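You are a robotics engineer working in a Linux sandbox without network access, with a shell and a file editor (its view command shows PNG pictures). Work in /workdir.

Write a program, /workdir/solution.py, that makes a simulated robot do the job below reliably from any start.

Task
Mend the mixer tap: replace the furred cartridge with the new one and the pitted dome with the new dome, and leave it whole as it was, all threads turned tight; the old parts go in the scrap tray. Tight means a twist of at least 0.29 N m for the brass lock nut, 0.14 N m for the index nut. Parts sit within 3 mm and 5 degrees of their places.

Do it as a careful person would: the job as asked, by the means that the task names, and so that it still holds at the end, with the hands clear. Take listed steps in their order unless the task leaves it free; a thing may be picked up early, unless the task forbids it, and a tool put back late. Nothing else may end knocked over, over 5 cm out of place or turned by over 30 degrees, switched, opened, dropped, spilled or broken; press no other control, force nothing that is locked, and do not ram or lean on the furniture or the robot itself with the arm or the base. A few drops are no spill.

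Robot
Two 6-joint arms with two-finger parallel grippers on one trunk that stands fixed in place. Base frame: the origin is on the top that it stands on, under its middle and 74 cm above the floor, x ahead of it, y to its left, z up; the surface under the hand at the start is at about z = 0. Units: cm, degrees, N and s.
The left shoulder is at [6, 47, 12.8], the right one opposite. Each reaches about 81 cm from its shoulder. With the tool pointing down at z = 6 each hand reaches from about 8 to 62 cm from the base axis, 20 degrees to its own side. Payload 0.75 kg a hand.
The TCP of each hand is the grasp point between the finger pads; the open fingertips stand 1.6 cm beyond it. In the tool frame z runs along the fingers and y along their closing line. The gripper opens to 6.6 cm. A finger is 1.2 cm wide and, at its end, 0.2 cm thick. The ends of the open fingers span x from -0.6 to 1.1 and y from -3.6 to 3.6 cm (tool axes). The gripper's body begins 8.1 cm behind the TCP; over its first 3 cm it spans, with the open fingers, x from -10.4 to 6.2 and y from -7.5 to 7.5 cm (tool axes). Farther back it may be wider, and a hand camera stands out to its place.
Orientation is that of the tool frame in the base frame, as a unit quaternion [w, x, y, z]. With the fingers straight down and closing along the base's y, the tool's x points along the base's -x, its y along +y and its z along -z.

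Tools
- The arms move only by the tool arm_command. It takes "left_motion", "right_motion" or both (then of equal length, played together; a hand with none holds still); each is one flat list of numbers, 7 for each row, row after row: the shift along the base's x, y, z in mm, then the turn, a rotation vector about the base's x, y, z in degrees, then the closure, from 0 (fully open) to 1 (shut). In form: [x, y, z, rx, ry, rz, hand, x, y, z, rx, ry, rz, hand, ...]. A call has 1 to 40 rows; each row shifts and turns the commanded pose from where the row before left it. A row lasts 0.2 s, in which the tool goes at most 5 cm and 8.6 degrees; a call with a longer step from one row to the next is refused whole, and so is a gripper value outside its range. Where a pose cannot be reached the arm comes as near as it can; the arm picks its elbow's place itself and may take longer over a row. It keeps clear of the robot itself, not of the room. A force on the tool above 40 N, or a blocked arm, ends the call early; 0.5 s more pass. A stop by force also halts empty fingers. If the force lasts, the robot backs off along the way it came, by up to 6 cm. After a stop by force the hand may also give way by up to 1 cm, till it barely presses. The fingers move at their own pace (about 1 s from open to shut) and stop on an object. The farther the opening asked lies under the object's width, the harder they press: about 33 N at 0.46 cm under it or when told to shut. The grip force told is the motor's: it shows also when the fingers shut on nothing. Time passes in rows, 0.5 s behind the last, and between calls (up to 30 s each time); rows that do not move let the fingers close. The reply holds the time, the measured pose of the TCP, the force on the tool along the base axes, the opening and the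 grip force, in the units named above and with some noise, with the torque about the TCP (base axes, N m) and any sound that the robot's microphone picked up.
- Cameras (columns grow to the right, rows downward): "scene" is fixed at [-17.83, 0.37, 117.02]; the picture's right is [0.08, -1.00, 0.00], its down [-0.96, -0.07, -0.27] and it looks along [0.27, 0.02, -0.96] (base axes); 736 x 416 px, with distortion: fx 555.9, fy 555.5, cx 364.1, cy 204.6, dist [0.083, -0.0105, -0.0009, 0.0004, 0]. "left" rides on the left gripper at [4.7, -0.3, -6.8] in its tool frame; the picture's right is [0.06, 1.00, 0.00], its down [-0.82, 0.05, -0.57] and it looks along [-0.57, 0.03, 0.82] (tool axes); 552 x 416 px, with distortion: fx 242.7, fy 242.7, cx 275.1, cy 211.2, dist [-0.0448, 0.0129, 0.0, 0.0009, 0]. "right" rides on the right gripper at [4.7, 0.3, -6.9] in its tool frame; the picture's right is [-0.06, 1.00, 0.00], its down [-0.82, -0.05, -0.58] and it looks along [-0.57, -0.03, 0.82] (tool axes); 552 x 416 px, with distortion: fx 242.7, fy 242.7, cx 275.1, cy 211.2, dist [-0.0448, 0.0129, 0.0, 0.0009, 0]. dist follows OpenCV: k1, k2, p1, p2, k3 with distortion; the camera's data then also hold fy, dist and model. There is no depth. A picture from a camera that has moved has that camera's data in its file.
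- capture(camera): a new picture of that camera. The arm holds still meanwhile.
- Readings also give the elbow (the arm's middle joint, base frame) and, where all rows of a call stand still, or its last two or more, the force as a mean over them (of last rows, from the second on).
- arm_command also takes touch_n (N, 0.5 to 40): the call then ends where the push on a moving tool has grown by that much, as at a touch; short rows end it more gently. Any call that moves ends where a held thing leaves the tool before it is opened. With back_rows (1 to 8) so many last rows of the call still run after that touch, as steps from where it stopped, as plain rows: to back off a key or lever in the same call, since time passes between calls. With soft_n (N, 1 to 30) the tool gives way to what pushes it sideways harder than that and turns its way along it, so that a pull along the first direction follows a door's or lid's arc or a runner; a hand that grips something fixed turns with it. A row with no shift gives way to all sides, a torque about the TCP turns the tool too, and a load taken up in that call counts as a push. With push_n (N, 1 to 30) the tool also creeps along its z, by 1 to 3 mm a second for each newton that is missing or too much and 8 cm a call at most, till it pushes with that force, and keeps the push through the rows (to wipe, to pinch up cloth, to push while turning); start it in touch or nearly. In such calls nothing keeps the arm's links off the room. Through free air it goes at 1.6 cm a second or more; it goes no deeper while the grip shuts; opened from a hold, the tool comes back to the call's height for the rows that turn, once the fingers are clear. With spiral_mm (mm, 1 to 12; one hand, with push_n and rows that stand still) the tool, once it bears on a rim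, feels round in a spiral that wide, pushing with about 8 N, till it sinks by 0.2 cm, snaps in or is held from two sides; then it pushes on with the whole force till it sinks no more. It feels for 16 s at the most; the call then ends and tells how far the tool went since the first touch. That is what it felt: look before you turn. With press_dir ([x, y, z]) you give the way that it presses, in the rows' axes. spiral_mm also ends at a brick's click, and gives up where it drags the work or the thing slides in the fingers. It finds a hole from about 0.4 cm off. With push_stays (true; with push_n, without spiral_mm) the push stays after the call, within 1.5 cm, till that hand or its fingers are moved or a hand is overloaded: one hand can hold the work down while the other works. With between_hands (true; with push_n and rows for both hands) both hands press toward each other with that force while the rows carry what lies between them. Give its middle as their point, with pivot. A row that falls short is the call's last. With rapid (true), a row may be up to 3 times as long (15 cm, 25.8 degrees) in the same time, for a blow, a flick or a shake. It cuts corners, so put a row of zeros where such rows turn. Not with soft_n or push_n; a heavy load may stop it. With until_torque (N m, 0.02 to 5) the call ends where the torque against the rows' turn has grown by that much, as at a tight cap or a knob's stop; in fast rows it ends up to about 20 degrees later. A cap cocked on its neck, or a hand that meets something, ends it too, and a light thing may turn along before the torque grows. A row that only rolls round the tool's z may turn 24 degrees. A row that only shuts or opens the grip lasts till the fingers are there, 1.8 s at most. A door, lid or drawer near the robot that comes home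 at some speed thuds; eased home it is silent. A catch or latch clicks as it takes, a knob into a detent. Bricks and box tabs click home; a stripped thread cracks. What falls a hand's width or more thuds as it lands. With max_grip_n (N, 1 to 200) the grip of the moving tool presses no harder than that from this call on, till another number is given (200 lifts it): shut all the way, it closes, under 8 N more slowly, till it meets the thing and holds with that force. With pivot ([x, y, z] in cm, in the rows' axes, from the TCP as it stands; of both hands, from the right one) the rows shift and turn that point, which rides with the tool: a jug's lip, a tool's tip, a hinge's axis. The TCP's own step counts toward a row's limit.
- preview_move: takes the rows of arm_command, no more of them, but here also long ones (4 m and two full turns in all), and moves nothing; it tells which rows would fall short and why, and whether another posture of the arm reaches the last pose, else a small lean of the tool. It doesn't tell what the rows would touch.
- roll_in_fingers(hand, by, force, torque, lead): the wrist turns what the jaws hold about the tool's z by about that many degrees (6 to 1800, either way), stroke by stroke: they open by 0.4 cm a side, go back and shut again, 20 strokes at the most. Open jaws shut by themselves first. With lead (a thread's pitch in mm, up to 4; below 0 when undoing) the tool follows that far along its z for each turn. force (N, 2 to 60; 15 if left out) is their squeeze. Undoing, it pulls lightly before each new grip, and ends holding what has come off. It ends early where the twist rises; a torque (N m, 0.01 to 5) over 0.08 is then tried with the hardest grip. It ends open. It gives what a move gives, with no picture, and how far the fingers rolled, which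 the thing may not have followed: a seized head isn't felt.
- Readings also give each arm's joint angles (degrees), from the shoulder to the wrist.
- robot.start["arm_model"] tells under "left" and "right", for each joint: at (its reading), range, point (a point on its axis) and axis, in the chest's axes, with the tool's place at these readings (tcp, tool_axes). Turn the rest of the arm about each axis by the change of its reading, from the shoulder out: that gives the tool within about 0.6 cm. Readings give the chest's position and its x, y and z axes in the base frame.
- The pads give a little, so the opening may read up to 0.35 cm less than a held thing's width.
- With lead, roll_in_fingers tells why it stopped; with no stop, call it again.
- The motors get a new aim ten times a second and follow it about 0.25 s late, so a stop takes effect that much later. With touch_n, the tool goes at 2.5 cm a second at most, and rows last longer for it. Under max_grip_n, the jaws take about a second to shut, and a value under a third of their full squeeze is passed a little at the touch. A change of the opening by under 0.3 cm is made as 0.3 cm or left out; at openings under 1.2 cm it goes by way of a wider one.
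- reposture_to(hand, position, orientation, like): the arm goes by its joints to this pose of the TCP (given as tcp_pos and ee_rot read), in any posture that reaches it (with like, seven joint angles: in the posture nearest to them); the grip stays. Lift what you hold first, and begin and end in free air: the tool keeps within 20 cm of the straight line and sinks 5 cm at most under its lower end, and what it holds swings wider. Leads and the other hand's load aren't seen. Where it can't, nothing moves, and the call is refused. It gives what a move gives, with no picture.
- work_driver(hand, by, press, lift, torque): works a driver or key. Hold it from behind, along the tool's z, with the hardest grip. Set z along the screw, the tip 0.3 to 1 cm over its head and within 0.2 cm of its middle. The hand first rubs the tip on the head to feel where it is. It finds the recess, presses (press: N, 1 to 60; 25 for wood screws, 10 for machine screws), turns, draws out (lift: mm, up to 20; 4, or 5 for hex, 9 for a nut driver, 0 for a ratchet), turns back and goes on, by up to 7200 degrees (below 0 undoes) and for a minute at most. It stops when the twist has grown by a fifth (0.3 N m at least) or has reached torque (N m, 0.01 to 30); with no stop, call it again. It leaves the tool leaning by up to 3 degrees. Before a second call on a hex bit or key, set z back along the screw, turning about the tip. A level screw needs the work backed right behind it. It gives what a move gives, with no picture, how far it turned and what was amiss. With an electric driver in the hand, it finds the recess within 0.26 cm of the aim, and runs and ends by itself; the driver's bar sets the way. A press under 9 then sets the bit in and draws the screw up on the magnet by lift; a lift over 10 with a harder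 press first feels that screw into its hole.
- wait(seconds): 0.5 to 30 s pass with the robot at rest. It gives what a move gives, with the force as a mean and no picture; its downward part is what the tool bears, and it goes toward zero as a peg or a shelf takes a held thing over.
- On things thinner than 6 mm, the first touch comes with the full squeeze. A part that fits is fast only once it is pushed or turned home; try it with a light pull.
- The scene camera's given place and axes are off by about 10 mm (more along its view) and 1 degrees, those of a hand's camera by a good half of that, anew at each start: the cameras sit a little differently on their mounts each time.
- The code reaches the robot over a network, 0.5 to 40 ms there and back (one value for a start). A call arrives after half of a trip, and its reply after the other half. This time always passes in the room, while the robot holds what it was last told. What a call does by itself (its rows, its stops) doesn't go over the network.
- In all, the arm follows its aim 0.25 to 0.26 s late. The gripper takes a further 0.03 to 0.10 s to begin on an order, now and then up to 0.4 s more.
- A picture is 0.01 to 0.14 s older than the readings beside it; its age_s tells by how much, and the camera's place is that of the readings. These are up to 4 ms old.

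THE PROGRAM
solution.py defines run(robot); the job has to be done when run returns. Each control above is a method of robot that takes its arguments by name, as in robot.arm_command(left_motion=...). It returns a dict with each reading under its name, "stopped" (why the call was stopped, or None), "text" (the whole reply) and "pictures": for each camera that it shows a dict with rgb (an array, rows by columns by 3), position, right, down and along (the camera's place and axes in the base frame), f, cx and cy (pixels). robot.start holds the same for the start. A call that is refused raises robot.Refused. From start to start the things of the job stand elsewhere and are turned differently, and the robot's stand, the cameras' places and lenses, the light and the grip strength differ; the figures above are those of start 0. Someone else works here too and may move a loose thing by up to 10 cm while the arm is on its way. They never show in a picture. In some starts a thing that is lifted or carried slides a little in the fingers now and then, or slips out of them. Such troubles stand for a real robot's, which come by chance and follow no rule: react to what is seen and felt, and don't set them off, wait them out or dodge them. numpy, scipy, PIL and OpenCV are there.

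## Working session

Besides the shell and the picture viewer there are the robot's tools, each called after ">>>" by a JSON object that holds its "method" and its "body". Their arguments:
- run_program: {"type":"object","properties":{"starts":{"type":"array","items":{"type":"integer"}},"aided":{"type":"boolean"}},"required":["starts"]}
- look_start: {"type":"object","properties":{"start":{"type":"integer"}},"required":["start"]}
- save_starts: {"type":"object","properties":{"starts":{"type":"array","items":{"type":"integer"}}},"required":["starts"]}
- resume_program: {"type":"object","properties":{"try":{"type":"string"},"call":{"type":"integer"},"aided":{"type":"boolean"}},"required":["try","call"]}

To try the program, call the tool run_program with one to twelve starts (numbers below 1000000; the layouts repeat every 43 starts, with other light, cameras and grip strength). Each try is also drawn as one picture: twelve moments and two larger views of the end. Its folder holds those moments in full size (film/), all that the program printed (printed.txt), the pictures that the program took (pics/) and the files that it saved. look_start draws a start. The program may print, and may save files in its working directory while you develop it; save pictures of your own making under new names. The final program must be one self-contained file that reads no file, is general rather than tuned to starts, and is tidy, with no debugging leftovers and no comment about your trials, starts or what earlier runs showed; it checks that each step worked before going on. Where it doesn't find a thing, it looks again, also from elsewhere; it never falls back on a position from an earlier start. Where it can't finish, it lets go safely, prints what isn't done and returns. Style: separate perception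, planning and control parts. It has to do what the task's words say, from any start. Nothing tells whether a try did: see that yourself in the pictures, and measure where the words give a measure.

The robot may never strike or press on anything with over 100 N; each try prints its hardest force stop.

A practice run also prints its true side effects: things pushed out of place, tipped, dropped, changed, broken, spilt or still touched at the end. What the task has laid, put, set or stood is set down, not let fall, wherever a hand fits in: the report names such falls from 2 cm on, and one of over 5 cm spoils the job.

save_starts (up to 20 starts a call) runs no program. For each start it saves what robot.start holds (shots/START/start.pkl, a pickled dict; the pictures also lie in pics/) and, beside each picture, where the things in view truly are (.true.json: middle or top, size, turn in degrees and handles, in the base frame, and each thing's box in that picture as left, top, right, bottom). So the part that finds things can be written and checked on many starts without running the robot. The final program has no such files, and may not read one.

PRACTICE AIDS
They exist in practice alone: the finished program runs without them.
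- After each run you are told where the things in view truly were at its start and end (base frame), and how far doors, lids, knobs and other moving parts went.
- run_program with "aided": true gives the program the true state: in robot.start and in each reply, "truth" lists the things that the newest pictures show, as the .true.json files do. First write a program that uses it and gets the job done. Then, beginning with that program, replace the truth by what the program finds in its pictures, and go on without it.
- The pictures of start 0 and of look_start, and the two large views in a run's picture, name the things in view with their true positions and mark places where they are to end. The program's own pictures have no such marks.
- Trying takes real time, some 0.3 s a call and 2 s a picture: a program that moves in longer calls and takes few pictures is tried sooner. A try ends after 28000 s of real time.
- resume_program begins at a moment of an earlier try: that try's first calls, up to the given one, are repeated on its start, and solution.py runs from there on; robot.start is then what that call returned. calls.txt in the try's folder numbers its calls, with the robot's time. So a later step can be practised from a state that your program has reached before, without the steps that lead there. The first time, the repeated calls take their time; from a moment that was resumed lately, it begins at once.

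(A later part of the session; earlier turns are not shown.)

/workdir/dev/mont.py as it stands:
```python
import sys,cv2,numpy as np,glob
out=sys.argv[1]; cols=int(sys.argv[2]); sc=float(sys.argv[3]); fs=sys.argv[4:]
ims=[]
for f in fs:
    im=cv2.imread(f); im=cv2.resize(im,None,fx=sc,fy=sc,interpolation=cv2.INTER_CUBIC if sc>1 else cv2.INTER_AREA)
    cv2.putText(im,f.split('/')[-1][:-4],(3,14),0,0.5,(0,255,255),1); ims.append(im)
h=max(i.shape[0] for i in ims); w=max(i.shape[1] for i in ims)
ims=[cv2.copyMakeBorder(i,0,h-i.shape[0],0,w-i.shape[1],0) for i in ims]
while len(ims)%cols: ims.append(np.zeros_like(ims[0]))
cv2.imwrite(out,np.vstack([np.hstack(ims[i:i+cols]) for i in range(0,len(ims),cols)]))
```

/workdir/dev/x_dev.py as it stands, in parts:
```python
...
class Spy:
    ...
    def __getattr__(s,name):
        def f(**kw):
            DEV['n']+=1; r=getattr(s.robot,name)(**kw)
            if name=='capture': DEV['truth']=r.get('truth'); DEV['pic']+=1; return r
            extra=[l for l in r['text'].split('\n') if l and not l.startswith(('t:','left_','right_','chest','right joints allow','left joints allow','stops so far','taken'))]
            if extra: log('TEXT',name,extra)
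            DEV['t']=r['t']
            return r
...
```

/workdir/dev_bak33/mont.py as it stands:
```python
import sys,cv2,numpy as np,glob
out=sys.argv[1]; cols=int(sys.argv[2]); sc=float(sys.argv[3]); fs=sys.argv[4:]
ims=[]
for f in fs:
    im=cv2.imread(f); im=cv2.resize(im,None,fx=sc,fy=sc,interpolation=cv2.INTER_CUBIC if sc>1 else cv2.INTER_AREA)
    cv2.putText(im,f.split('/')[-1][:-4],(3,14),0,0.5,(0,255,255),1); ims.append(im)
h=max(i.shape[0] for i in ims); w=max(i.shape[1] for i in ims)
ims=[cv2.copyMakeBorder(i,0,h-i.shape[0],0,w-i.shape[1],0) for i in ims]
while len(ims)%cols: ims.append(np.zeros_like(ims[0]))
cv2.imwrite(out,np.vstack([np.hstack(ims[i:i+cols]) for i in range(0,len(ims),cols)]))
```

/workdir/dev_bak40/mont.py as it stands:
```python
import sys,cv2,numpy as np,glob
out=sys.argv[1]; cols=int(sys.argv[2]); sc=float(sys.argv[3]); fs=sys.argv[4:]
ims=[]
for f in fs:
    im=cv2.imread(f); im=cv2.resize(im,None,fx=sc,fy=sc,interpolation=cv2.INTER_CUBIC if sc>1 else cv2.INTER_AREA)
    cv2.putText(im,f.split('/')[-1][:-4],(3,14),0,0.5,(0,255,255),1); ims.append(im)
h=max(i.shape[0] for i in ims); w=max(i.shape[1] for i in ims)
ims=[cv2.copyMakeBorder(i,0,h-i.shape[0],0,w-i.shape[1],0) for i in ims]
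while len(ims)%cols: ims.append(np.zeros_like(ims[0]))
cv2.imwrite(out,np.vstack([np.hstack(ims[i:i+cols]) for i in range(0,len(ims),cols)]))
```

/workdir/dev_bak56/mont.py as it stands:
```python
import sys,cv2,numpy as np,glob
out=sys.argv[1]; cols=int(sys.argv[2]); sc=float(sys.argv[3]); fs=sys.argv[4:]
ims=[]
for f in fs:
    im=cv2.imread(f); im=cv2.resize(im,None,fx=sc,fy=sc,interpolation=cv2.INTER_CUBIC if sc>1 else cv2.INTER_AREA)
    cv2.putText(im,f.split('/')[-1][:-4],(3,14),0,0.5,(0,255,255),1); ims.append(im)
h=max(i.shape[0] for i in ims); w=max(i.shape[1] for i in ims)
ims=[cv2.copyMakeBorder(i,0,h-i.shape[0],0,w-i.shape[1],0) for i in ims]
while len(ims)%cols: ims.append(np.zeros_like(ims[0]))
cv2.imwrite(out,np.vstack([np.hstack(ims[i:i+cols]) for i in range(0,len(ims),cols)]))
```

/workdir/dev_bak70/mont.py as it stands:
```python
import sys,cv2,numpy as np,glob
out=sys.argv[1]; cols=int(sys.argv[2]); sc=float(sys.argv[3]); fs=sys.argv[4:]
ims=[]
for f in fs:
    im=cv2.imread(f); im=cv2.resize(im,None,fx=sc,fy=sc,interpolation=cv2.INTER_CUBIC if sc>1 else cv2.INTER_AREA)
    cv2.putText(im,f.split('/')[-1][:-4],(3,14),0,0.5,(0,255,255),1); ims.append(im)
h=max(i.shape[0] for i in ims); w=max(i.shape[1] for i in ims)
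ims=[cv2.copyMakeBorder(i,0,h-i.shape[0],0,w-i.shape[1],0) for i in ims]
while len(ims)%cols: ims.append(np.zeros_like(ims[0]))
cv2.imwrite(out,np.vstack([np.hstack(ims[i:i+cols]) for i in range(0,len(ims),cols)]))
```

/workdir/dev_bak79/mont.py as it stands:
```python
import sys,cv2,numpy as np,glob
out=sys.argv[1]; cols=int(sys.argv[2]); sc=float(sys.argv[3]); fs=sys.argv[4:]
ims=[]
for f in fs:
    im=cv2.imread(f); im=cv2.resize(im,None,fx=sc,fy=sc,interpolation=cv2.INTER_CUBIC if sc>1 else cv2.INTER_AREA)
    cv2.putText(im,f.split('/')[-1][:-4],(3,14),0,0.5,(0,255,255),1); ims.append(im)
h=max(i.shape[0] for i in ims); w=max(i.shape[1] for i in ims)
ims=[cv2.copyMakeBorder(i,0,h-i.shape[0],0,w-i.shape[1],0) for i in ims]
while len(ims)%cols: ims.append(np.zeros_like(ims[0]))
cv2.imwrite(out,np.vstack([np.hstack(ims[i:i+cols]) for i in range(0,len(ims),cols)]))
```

View /workdir/runs/082_start403/film.png

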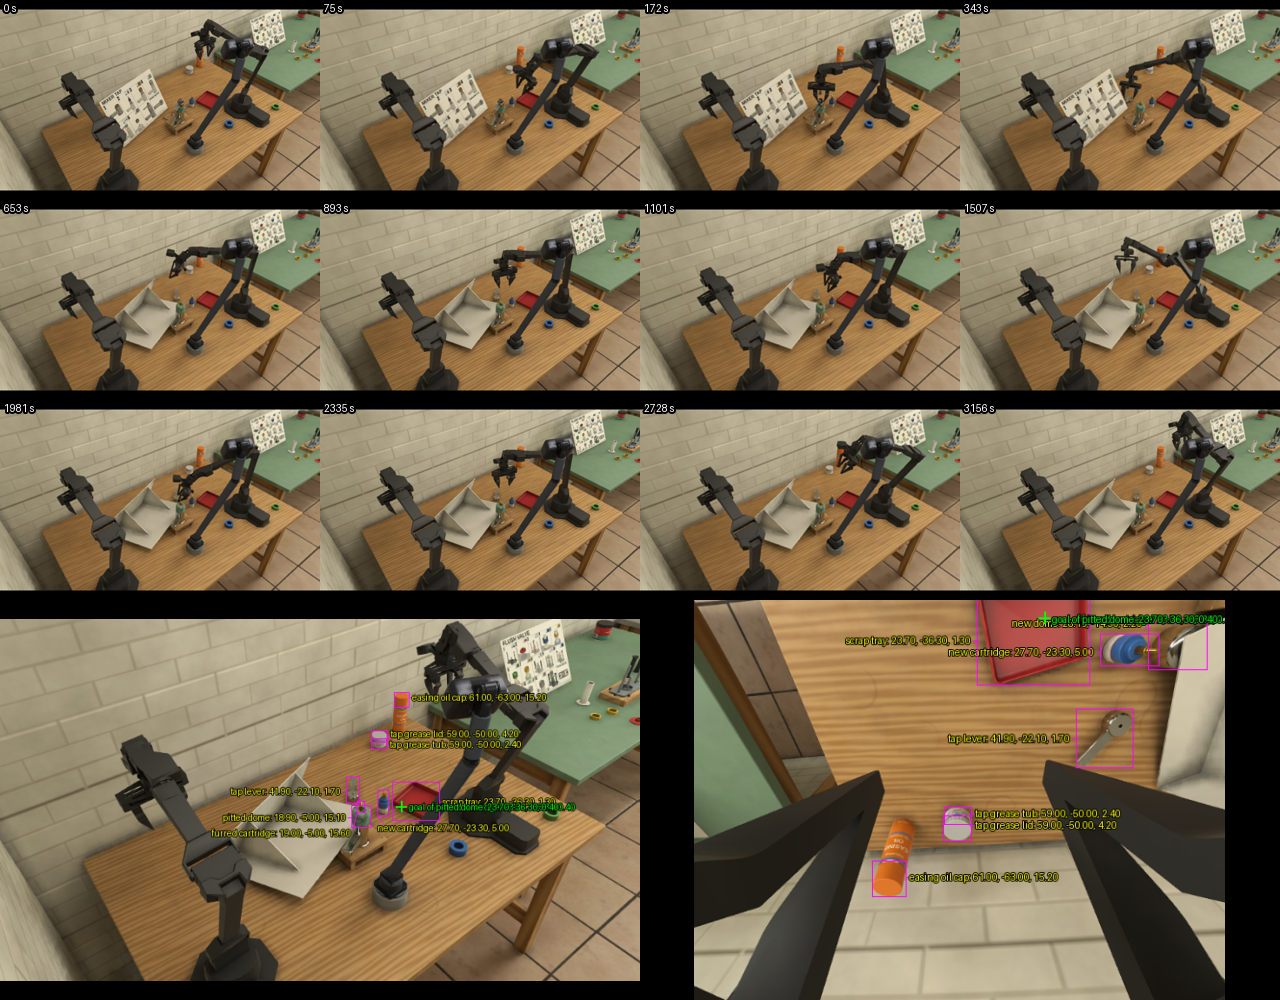

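```bash
cd /workdir; d=runs/082_start403; python3 dev/mont.py view/m403.png 4 0.6 $(ls $d/pics/*.png | awk -F/ '{split($4,a,"_"); if (a[1]+0>=215 && a[1]+0<=315) print}' | sort -t/ -k4 -n | head -12); sed -n '/^234 /,/^289 /p' $d/steps.txt | cut -c1-125 | sed 's/  */ /g'
```

```text
234 r go/glide/travel/travel [ 39.74 -20.19 23.53] j6 40 F [-5.5 -4.7 -5. ] tw 0.07 w 4.00 lag [-0.04 -0.06 -1.95 -0.17 0.5
235 r go/glide/travel/travel [ 39.8 -20.16 23.98] j6 40 F [-6. -4.5 -3.9] tw 0.05 w 4.00 lag [-0.02 -0.23 -1.42 -0.16 0.4
236 r go/glide/travel/travel [ 38.48 -21.37 24.15] j6 1 F [7. 5. 3.] tw -0.08 w 4.00 lag [ 0.36 -1.98 0.39 0. -0.26 -0.4
237 r go/glide/travel/travel [ 38.16 -21.48 24.09] j6 1 F [6.6 4.9 1.8] tw -0.07 w 4.00 lag [ 0.36 -1.64 -0.1 -0.07 0.08 -
238 r look_at/look/picture/rest [ 38.13 -21.46 24.07] j6 1 F [6.9 5. 2. ] tw -0.11 w 4.00 lag [ 0.37 -1.64 -0.13 -0.17 0.0
240 r go/glide/travel/travel [ 40.32 -22.15 24.13] j6 -72 F [-6.3 -4. -3.5] tw -0.08 w 4.00 lag [-0.43 -0.35 -1.06 0.1 0
241 r look_at/look/picture/rest [ 40.33 -22.15 24.13] j6 -72 F [-6.4 -4.6 -3.7] tw -0.06 w 4.00 lag [-0.43 -0.35 -1.05 0.1 
243 r go/glide/travel/travel [ 38.15 -18.98 24.16] j6 73 F [-1.6 -1. -1.2] tw 0.10 w 4.00 lag [ 0.45 -0.44 -0.93 -0.09 0.3
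244 r look_at/look/picture/rest [ 38.11 -19. 24.16] j6 74 F [-2.6 -3.8 -0.9] tw 0.06 w 4.00 lag [ 0.44 -0.44 -0.94 -0.1 
246 r go/glide/travel/travel [ 37.54 -15.84 24.32] j6 1 F [3.2 4.5 1.5] tw -0.03 w 4.00 lag [ 0.4 -1.62 0.32 -0.23 -0.76 -
247 r go/glide/travel/travel [ 37.49 -15.78 8.34] j6 2 F [1.8 0.8 3.6] tw -0.01 w 4.00 lag [ 0.03 -0.27 0. 0.96 -0.48 -
248 r look_at/look/picture/rest [ 37.44 -15.74 8.24] j6 2 F [0.4 0.7 0.7] tw -0.01 w 4.00 lag [ 0.04 -0.38 -0.04 0.36 -0.4
250 r go/glide/travel/travel [ 37.34 -15.75 23.88] j6 1 F [-0.4 0.5 -3.6] tw 0.10 w 4.00 lag [-0. -1.55 -0.67 -0.19 -0.2 
251 r go/glide/travel/travel [ 44.74 -15.15 23.29] j6 -105 F [4.2 3. 3.1] tw -0.15 w 4.00 lag [-0.56 -1.17 0.15 0.64 0.0
252 r go/glide/travel/travel [ 44.23 -15.1 8.42] j6 -118 F [-0.4 -0.4 1.5] tw -0.11 w 4.00 lag [ 0.13 -0.42 -0.15 0.34 
253 r look_at/look/picture/rest [ 44.22 -15.1 8.38] j6 -118 F [-0.6 0.2 1.9] tw -0.06 w 4.00 lag [ 0.12 -0.48 -0.14 0.3
255 r pick/grip/open/rest [ 44.12 -15.15 8.12] j6 -118 F [-6.9 -2.4 0.4] tw 0.01 w 6.01 lag [ 0.12 -0.79 -0.17 0.35 -0.12
256 r go/glide/travel/travel [ 44.22 -15.2 23.55] j6 -105 F [-12.1 -6. -4.5] tw 0.05 w 6.01 lag [-0.47 -0.98 -0.21 0.55
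257 r go/glide/travel/travel [ 41.14 -14.41 23.56] j6 94 F [8.9 6.1 2.5] tw 0.05 w 6.01 lag [ 0.33 -2.04 -0.22 -0.09 0.27 
258 r go/glide/travel/travel [ 41.18 -14.26 5.72] j6 83 F [0.9 0.5 2.3] tw -0.06 w 6.01 lag [ 0.17 -0.73 0.18 0.27 0.1 
259 r measure/look/picture/rest [ 41.18 -14.25 5.71] j6 83 F [0.3 0.3 2.5] tw -0.07 w 6.01 lag [ 0.17 -0.74 0.18 0.25 0.
261 r settle/glide/travel/travel [ 41.04 -14.32 5.42] j6 82 F [1.5 0.2 2.2] tw -0.07 w 6.01 lag [ 0.14 -0.82 0.22 -0.18 -0
262 r settle/nudge/travel/travel [ 41.12 -14.46 5.34] j6 82 F [0.6 0. 2. ] tw -0.05 w 6.01 lag [ 0.17 -0.85 0.2 -0.04 0
263 r grip/_come_down/slide/lean [ 41.08 -14.37 4.72] j6 82 F [0.9 0.1 2.3] tw 0.10 w 6.01 lag [-0.14 -0.89 0.47 0.28 -0.
264 r grip/_come_down/slide/lean [ 41.1 -14.31 4.16] j6 82 F [ 0.8 -0.4 1.9] tw -0.03 w 6.01 lag [-0.18 -0.81 0.53 0.09
265 r grip/_come_down/slide/lean [ 41.07 -14.49 3.44] j6 82 F [0.1 1.9 2.7] tw -0.10 w 6.01 lag [-0.19 -0.74 0.32 0.13 -0
266 r grip/_come_down/slide/lean [ 41.17 -14.42 2.62] j6 81 F [1.3 0.6 1.6] tw -0.08 w 6.01 lag [-0.09 -0.83 0.27 0.2 0
267 r grip/_come_down/slide/lean [ 41.13 -14.48 1.98] j6 81 F [ 0.6 -0.1 2.1] tw -0.04 w 6.01 lag [-0.02 -0.58 0.04 0.26
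268 r grip/_come_down/slide/lean [ 41. -14.5 1.7] j6 81 F [-6.3 -4.5 1.1] tw -0.03 w 6.01 lag [-0.01 -0.75 -0.56 0.32 -0
269 r settle/nudge/travel/travel [ 41.03 -14.39 1.65] j6 81 F [-6.5 -3.8 0.8] tw -0.03 w 6.01 lag [-0.03 -0.96 -0.34 0.16
270 r settle/nudge/travel/travel [ 41.03 -14.39 1.65] j6 81 F [-5.4 -4.2 1.4] tw -0.05 w 6.01 lag [-0.03 -0.96 -0.34 -0.11
271 r settle/nudge/travel/travel [ 41.12 -14.38 1.64] j6 81 F [-2.5 -1.6 0.8] tw -0.05 w 6.01 lag [-0.03 -0.93 -0.36 -0.13
272 r pick/grip/shut_on/close [ 41.21 -14.38 1.62] j6 80 F [-4.9 -3.4 0.7] tw 0.08 w 4.27 lag [-0.02 -0.95 -0.35 -0.02 0.
273 r carry/glide/travel/travel [ 41.1 -14.41 5.01] j6 83 F [-0.5 1. -6.3] tw 0.05 w 4.27 lag [-0.03 -2.55 -0.6 -0.23 
274 r inspect/look/picture/rest [ 41.1 -14.41 5.03] j6 83 F [ 1. 1.4 -5.3] tw 0.05 w 4.27 lag [-0.03 -2.53 -0.6 -0.23 
276 r go/glide/travel/travel [ 41.33 -14.52 23.62] j6 95 F [-8.3 -5.9 -6.4] tw 0.02 w 4.22 lag [ 0.2 -1.02 -0.77 0.31 0.2
277 r park/look_at/go/anchor [ 41.35 -14.58 23.64] j6 95 F [-2. -2.1 -3.1] tw -0.02 w 4.22 lag [-0.03 -1.22 -0.38 0.2 -0.
278 r go/glide/travel/travel [ 41.35 -14.61 23.77] j6 95 F [ 4.7 2.7 -2.7] tw -0.09 w 4.22 lag [ 0.46 -1.93 -1.24 0.54 0.
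279 r go/glide/travel/travel [ 29.93 -10.46 24.21] j6 20 F [5.9 6.7 3.1] tw -0.20 w 4.22 lag [ 0.72 -2.05 0.75 0.08 -0.08 
280 r look_at/look/picture/rest [ 29.93 -10.48 24.21] j6 20 F [4.5 5.7 1. ] tw -0.17 w 4.22 lag [ 0.73 -2.06 0.77 0.09 -0.
282 r go/glide/travel/travel [ 39.64 -20.19 23.8 ] j6 -114 F [4.9 6.3 1.5] tw -0.11 w 4.22 lag [-0.19 -1.56 -0.67 -0.48 0.1
283 r go/glide/travel/travel [ 39.67 -19.75 4.87] j6 -99 F [ 1.1 -0.7 1. ] tw 0.05 w 4.22 lag [ 0.11 -0.76 -0.2 -0.17 0.
284 r inspect/look/picture/rest [ 39.66 -19.77 4.82] j6 -99 F [1.7 0.1 1.7] tw 0.03 w 4.22 lag [ 0.11 -0.75 -0.35 -0.08 0.
286 r settle/glide/travel/travel [ 39.73 -19.7 3.5 ] j6 -101 F [-4.4 -3.8 -0.1] tw -0.01 w 4.22 lag [-0.51 -0.41 -1.09 0.
287 r settle/glide/travel/travel [ 39.7 -20.05 3.1 ] j6 -101 F [0.4 1.5 1.4] tw -0.08 w 4.22 lag [-0.33 -0.44 -0.38 0.22 
288 r park/set_down/slide/lean [ 39.74 -20.1 2.82] j6 -101 F [-4.4 -4.8 -0.8] tw -0.09 w 4.22 lag [ 0.36 -0.56 -1.01 -0.29
289 r park/set_down/slide/lean [ 39.91 -20.04 2.73] j6 -100 F [1.2 1.3 1.5] tw 0.04 w 4.22 lag [ 0.29 -0.47 -0.23 0.22 0.
```

View /workdir/view/m403.png

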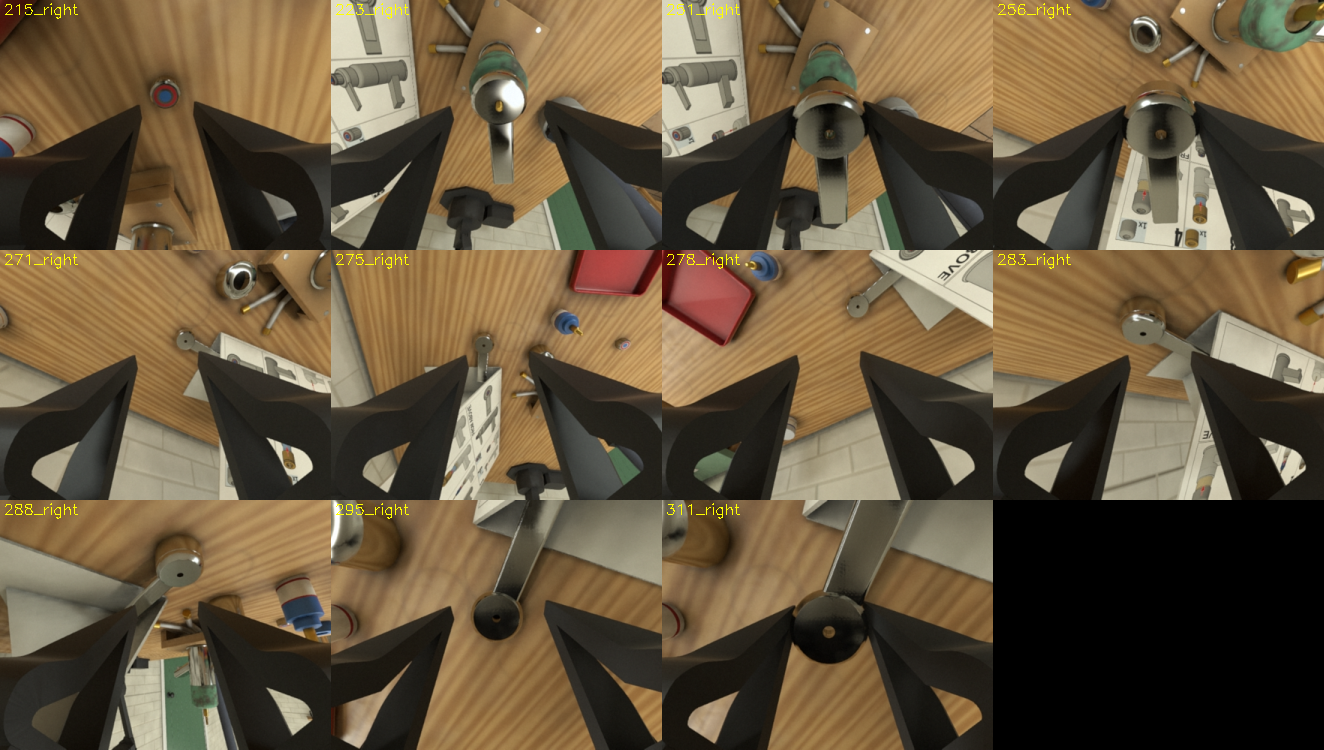

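View /workdir/runs/082_start403/map.png

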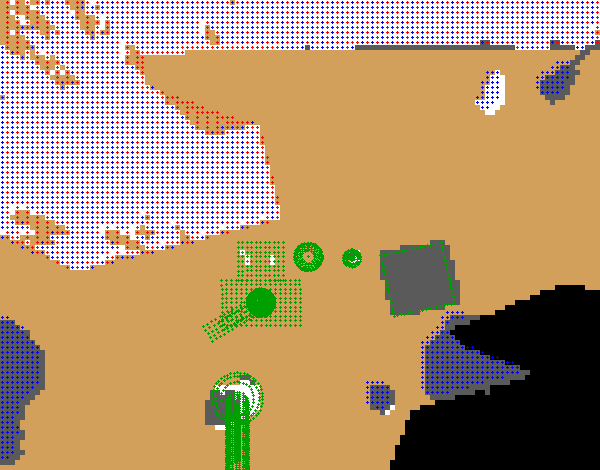

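```bash
cd /workdir/runs; for s in 407 408 413; do echo == $s; tac 082_start$s/log.txt | sed '/ SLIP /q' | tac | grep -v -E "areas|   find [0-9]" | head -24 | cut -c1-210 | sed 's/  */ /g'; done; echo == 410;  grep -E "find_fallen|plan_pick|fallen_grasp|TROUBLE" 082_start410/log.txt | tail -9 | cut -c1-210 | sed 's/  */ /g'; ls 082_start413/film
```

```text
== 407
 360 SLIP index nut [ 49.53 -11.37 13.12] from tap [20.69 -6.94]
 361 TEXT arm_command ['heard: thud']
 363 close 30 -> 0.00
 364 !! TROUBLE in park the part left the fingers p [ 49.57 -11.31 15.38] w 0.0
 364 > free_hand
 368 > pick index nut
 368 > stand_up index nut
 368 > locate index nut
 368 > seek_fallen index nut [ 49.65 -11.25 0. ]/0
 371 find_covered [60] []
 375 find_covered [61] []
 378 find_covered [62] []
 389 find_covered [63, 64, 65] [(18.3, -19.9), (27.5, 5.2), (33.7, 6.2)]
 413 find_fallen [68, 69, 70] [ 18.26 -19.9 0. ] [ 19.99 -18.14 1.37]/side-121 s0.20 all ['0.00', '0.20', '0.14'] mid [ 19.58 -18.83 1.37] [([59.4, -8.5, 0.8], 0)] 1s NO
 423 find_covered [71, 72, 73] []
 423 > seek_standing index nut [ 49.65 -11.25 0. ]/0
 430 USE left
 439 fit_fingers . 6.61 -> 0.94
 439 > calibrate [28.84 -4.43 0. ]/1 0.30 lever 17.30
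 454 fit_tap [., ., .] lever 17.30 -> None [1, 1, 1, 1] q 2 [-0.57 5.13 -8.99 -0.95 0.41 -0.48 -0.3 -0.42 0.28 -0.24 0.26 -0.49] [29.07 -8.12 0.6 ]
 454 fit_tap [., ., .] lever 17.30 -> None [3, 3, 2] q 8 [ 0.32 -0.25 0.23 -0.35 0.15 -0.03 -0.28 -0.43 0.31 -0.5 0.32 -0.48] [28.98 -4.96 0.4 ]
 454 fit_tap [., ., .] lever 17.30 -> None [2, 3, 3, 2] q 10 [ 0.28 -0.07 -0.1 -0.25 0.49 -0.01 -0.28 -0.43 0.31 -0.48 0.31 -0.48] [28.96 -4.83 0.32]
 474 fit_tap [., ., .] lever 17.30 1.50 9 -> None [2, 3, 3, 2, 3, 1, 2, 2, 3, 3] q 23 [ 0.27 -0.17 -0.08 -0.19 0.52 0.21 -0.28 -0.41 0.32 -0.5 0.23 -0.46] [28.97 -4.84 -0.02]
 474 fit_tap [., ., .] lever 17.30 0.80 3 -> None [2, 3, 3, 2, 3, 1, 2, 2, 3, 3] q 22 [ 0.22 -0.24 0. -0.14 0.39 0.24 -0.29 -0.43 0.32 -0.5 0.27 -0.53] [28.98 -4.91 0.02]
== 408
 370 SLIP lock nut [ 34.8 -29.5 22.27] from tap [ 10.87 -24.67]
 371 TEXT arm_command ['heard: thud']
 373 close 30 -> 0.00
 374 !! TROUBLE in set_down the part left the fingers p [ 34.7 -29.43 24.88] w 0.0
 374 > free_hand
 376 > pick lock nut
 376 > stand_up lock nut
 376 > locate lock nut
 376 > seek_fallen lock nut [ 34.69 -29.47 0. ]/0
 386 find_covered [40, 41, 42] [(40.0, -15.8)]
 400 find_fallen [43, 44, 45] [ 40.04 -15.84 0. ] [ 40.64 -15.36 2.39]/side-77 s0.68 all ['0.18', '0.68', '0.18'] mid [ 41.02 -16.97 2.39] [([41.0, -17.1, 2.4], 90)] 2s OK
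 410 find_covered [46, 47, 48] [(61.5, -47.2)]
 425 find_covered [50, 51, 52] [(41.4, -16.1), (44.4, -12.0), (46.2, -14.4), (47.4, -12.4), (44.8, 2.4)]
 439 find_fallen [53, 54, 55] [ 46.17 -14.41 0. ] [ 44.57 -12.36 3.3 ]/y-180/t0 s0.33 all ['0.00', '0.19', '0.33'] mid [ 44.57 -12.36 1.65] [([41.0, -17.1, 2.4], 90)] 2s OK
 439 > tip_up lock nut [ 44.57 -12.36 3.3 ]/y-180/t0
 439 fallen_grasp 2 [ 44.36 -11.55 2.21]/y-255/t40
 439 > grip lock nut [ 44.57 -12.36 3.3 ]/y-180/t0 [ 44.36 -11.55 2.21]/y-255/t40
 454 slide [ 44.36 -11.55 2.21]/y-255/t40 4.00 -> -0.33 p [ 44.35 -11.67 1.88] F [2.6 4.3 0.8]
 457 close 30.00 -> 5.31
 457 !! TROUBLE in grip the fingers don't hold the lock nut p [ 44.33 -11.52 1.99] w 5.31
 457 > free_hand
 461 > pick lock nut
 461 > stand_up lock nut
 461 > locate lock nut
== 413
 871 SLIP new dome [46.61 -3.5 20.34] from tap [22.61 1.53]
 872 TEXT arm_command ['head pan, tilt: [-21.7, 60.1]', 'heard: thud']
 873 TEXT arm_command ['head pan, tilt: [-21.7, 60.1]']
 874 TEXT arm_command ['head pan, tilt: [-21.7, 60.1]']
 874 close 30 -> 0.00
 875 TEXT arm_command ['head pan, tilt: [-21.7, 60.1]']
 875 !! TROUBLE in lower_onto_tap the part left the fingers p [46.71 -3.47 23.19] w 0.0
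 875 > free_hand
 876 TEXT arm_command ['head pan, tilt: [-21.7, 60.1]']
 877 TEXT arm_command ['head pan, tilt: [-21.7, 60.1]']
 878 TEXT arm_command ['head pan, tilt: [-21.7, 60.1]']
 879 TEXT reposture_to ['head pan, tilt: [-21.7, 60.1]']
 879 > pick new dome
 879 > stand_up new dome
 879 > locate new dome
 879 > seek_fallen new dome [46.6 -3.53 0. ]/0
 880 TEXT arm_command ['head pan, tilt: [-21.7, 60.1]']
 881 TEXT arm_command ['head pan, tilt: [-21.7, 60.1]']
 882 TEXT arm_command ['head pan, tilt: [-21.7, 60.1]']
 883 find_covered [86] []
 884 TEXT arm_command ['head pan, tilt: [-21.7, 60.1]']
 885 TEXT arm_command ['head pan, tilt: [-21.7, 60.1]']
 886 find_covered [87] []
 887 TEXT arm_command ['head pan, tilt: [-21.7, 60.1]']
== 410
2601 plan_pick right lever [ 30.69 -17.05 0.51]/24 False -> [ 30.69 -17.05 2.51]/y24/t0 room -0.1
2601 plan_pick right lever [ 30.69 -17.05 0.51]/24 True -> [ 30.69 -17.05 2.51]/y24/t0 room -0.1
2601 !! TROUBLE in pick the fingers can't get at the lever p [ 32.5 -17.78 8.25] w 6.41
2626 find_fallen [446, 447, 448] [ 31.02 -16.73 0.4 ] [ 30.67 -17.02 0.59]/24 s0.55 all ['0.55', '0.42', '0.25', '0.28'] mid [ 30.67 -17.02 1.79] [([33.4, -16.7, 2.2], 1)] 10s OK
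2626 plan_pick right lever [ 30.67 -17.02 0.59]/24 -> [ 30.67 -17.02 2.59]/y24/t0 room -0.1
2626 plan_pick left lever [ 30.67 -17.02 0.59]/24 -> None
2626 plan_pick right lever [ 30.67 -17.02 0.59]/24 False -> [ 30.67 -17.02 2.59]/y24/t0 room -0.1
2626 plan_pick right lever [ 30.67 -17.02 0.59]/24 True -> [ 30.67 -17.02 2.59]/y24/t0 room -0.1
2626 !! TROUBLE in pick the fingers can't get at the lever p [ 32.28 -17.66 8.24] w 6.41
00_0s.png
01_78s.png
02_143s.png
03_280s.png
04_428s.png
05_726s.png
06_900s.png
07_1231s.png
08_1525s.png
09_2088s.png
10_2441s.png
11_2773s.png
```

```bash
cd /workdir; sed -i "s/('t:','left_'/('head pan','t:','left_'/" dev/x_dev.py; tac runs/082_start413/log.txt | sed '/ SLIP /q' | tac | grep -v -E "areas|head pan|fit_tap" | head -48 | cut -c1-170 | sed 's/  */ /g'; cat > dev/pic.sh <<'E'
#!/bin/bash
# pic.sh run n...  -> the files of the program's n-th pictures
d=/workdir/runs/$1/pics; shift
for n in "$@"; do echo $d/$(ls $d | grep png | grep -v '^000_' | sort -n | sed -n ${n}p); done
E
chmod +x dev/pic.sh; python3 dev/mont.py view/m413.png 4 0.6 $(dev/pic.sh 082_start413 86 87 88 89) $(dev/pic.sh 082_start407 60 61) $(dev/pic.sh 082_start408 44) $(dev/pic.sh 082_start410 447)
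```

```text
 871 SLIP new dome [46.61 -3.5 20.34] from tap [22.61 1.53]
 874 close 30 -> 0.00
 875 !! TROUBLE in lower_onto_tap the part left the fingers p [46.71 -3.47 23.19] w 0.0
 875 > free_hand
 879 > pick new dome
 879 > stand_up new dome
 879 > locate new dome
 879 > seek_fallen new dome [46.6 -3.53 0. ]/0
 883 find_covered [86] []
 886 find_covered [87] []
 889 find_covered [88] []
 898 find_covered [89, 90, 91] [(42.5, -0.2), (35.3, 13.2)]
 918 find_covered [94, 95, 96] []
 918 > seek_standing new dome [46.6 -3.53 0. ]/0
 921 find 97 new dome [[42.2 1.18 -0.07]/-0 s0.53, [33.47 -5.67 -0.01]/-0 s0.02, [39.53 12.36 -0.01]/0 s0.00]
 925 USE left
 934 fit_fingers . 6.59 -> 0.96
 934 > calibrate [24.01 -5.03 0. ]/0 0.30 lock nut 13.00
 949 find 100 lock nut [[23.15 -3.86 11.95]/0 s0.39, [25.46 -7.83 14.63]/0 s0.01]
 949 find 101 lock nut [[23.66 -5.83 12.99]/0 s0.59, [22.17 -9.39 13.99]/0 s0.00]
 949 find 102 lock nut [[23.85 -5.82 12.84]/0 s0.58, [23. -2.01 10.9 ]/0 s0.00]
 949 find 103 lock nut [[23.86 -5.91 12.81]/0 s0.62, [23.33 -2.29 15.66]/0 s0.04]
 949 find 100 lock nut [[23.73 -7.63 13.69]/0 s0.39]
 949 find 101 lock nut [[24.12 -8.66 13.87]/0 s0.61]
 949 find 102 lock nut [[23.93 -8.54 13.49]/0 s0.60]
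 949 find 103 lock nut [[24.17 -8.47 13.48]/0 s0.65]
 949 find 100 lock nut [[23.35 -3.38 12.32]/0 s0.39]
 949 find 101 lock nut [[23.99 -5.33 13.09]/0 s0.59]
 949 find 102 lock nut [[23.98 -5.23 12.98]/0 s0.59]
 949 find 103 lock nut [[24.05 -5.33 12.89]/0 s0.65]
 969 find 100 lock nut [[23.69 -4.39 13.38]/0 s0.55]
 969 find 101 lock nut [[23.86 -4.89 12.96]/0 s0.59]
 969 find 102 lock nut [[23.87 -4.84 12.98]/0 s0.59]
 969 find 103 lock nut [[23.94 -4.94 12.87]/0 s0.65]
 969 find 104 lock nut [[23.94 -4.9 12.81]/0 s0.72]
 969 find 105 lock nut [[24. -4.85 12.92]/0 s0.72]
 969 find 106 lock nut [[23.93 -4.85 12.99]/0 s0.63]
 969 find 107 lock nut [[23.87 -4.86 13.01]/0 s0.60]
 969 find 108 lock nut [[23.89 -4.91 12.94]/0 s0.71]
 969 find 109 lock nut [[24.03 -5.07 12.91]/0 s0.59]
 969 find 100 lock nut [[23.7 -4.34 13.29]/1 s0.56]
 969 find 101 lock nut [[23.84 -4.81 13.02]/1 s0.59]
 969 find 102 lock nut [[23.86 -4.8 13.01]/1 s0.59]
 969 find 103 lock nut [[23.91 -4.88 12.94]/1 s0.65]
 969 find 104 lock nut [[23.89 -4.85 12.89]/1 s0.71]
 969 find 105 lock nut [[23.93 -4.81 12.98]/1 s0.72]
 969 find 106 lock nut [[23.88 -4.81 13.05]/1 s0.63]
 969 find 107 lock nut [[23.83 -4.8 13.06]/1 s0.60]
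```

View /workdir/view/m413.png

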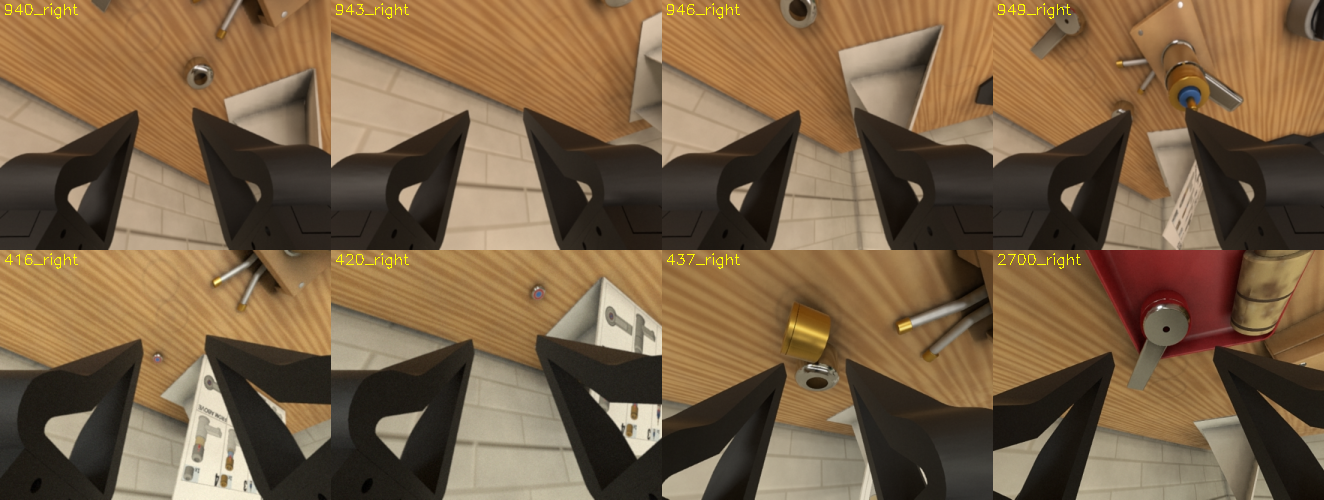

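```bash
cd /workdir/runs; for s in 409 410; do grep -B5 "pose is out of reach" 082_start$s/log.txt | cut -c1-170 | sed 's/  */ /g'; done; echo; tac 082_start409/log.txt | sed '/ SLIP /q' | tac | grep -E "find_fallen|find_covered" | head -8 | cut -c1-200 | sed 's/  */ /g'
```

```text
 726 > park
 726 plan_put [ 7. -12. 0.] None -> [ 7. -12. 1.86]/165
 731 spot_is_bare 113 True
 731 > set_down [ 7. -12. 1.86]/165
 736 inspect -> True pitted dome hold [ 0.18 -2.25 1.71] pitch -34.5 s0.71 TRUE [ 7. -10.7 3. ] tilt 43 err [-0.25 -1.45 2.42]
 736 !! TROUBLE in set_down a pose is out of reach p [ 7. -11.9 8.23] w 4.0
 432 > park
 432 plan_put [ 38. -32. 0.] None -> [ 38. -32. 0.]/120
 437 spot_is_bare 58 True
 437 > set_down [ 38. -32. 0.]/120
 441 inspect -> True pitted dome hold [1.69 0.03 2.28] pitch 46.9 s0.79 TRUE [ 37.2 -33.2 2.6] tilt 4 err [0.78 0.06 0.58]
 441 !! TROUBLE in set_down a pose is out of reach p [ 37.45 -32.59 5.98] w 5.32
--
1067 plan_put [ 42. -21. 0.] None -> [ 42. -21. 0.]/-75
1073 spot_is_bare 138 True
1073 > set_down [ 42. -21. 0.]/-75
1077 inspect -> True lock nut hold [-1.07 -0.01 2.03] pitch -42.5 s0.83 TRUE [ 41.7 -22.5 2.8] tilt 2 err [0.97 0.44 0.54]
1092 slide [ 42.56 -20.84 1.22]/y15/t43 3.00 -> 1.41 p [ 42.64 -20.83 2.63] F [-8.4 -5.2 7.5]
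1094 !! TROUBLE in set_down a pose is out of reach p [ 42.61 -20.82 2.61] w 5.91

1449 find_covered [200, 201, 202] [(3.7, -29.0), (30.2, -9.8)]
1464 find_fallen [203, 204, 205] [30.24 -9.76 0. ] [32.45 -8.37 0. ]/-0 s0.66 all ['0.66', '0.10'] mid [32.45 -8.37 5. ] [([4.1, -25.1, 1.8], 90)] 5s OK
1474 find_covered [206, 207, 208] []
1483 find_covered [209, 210, 211] [(-6.0, 3.8)]
1491 find_covered [213] []
1494 find_covered [214] []
1572 find_covered [236] []
1575 find_covered [237] []
```

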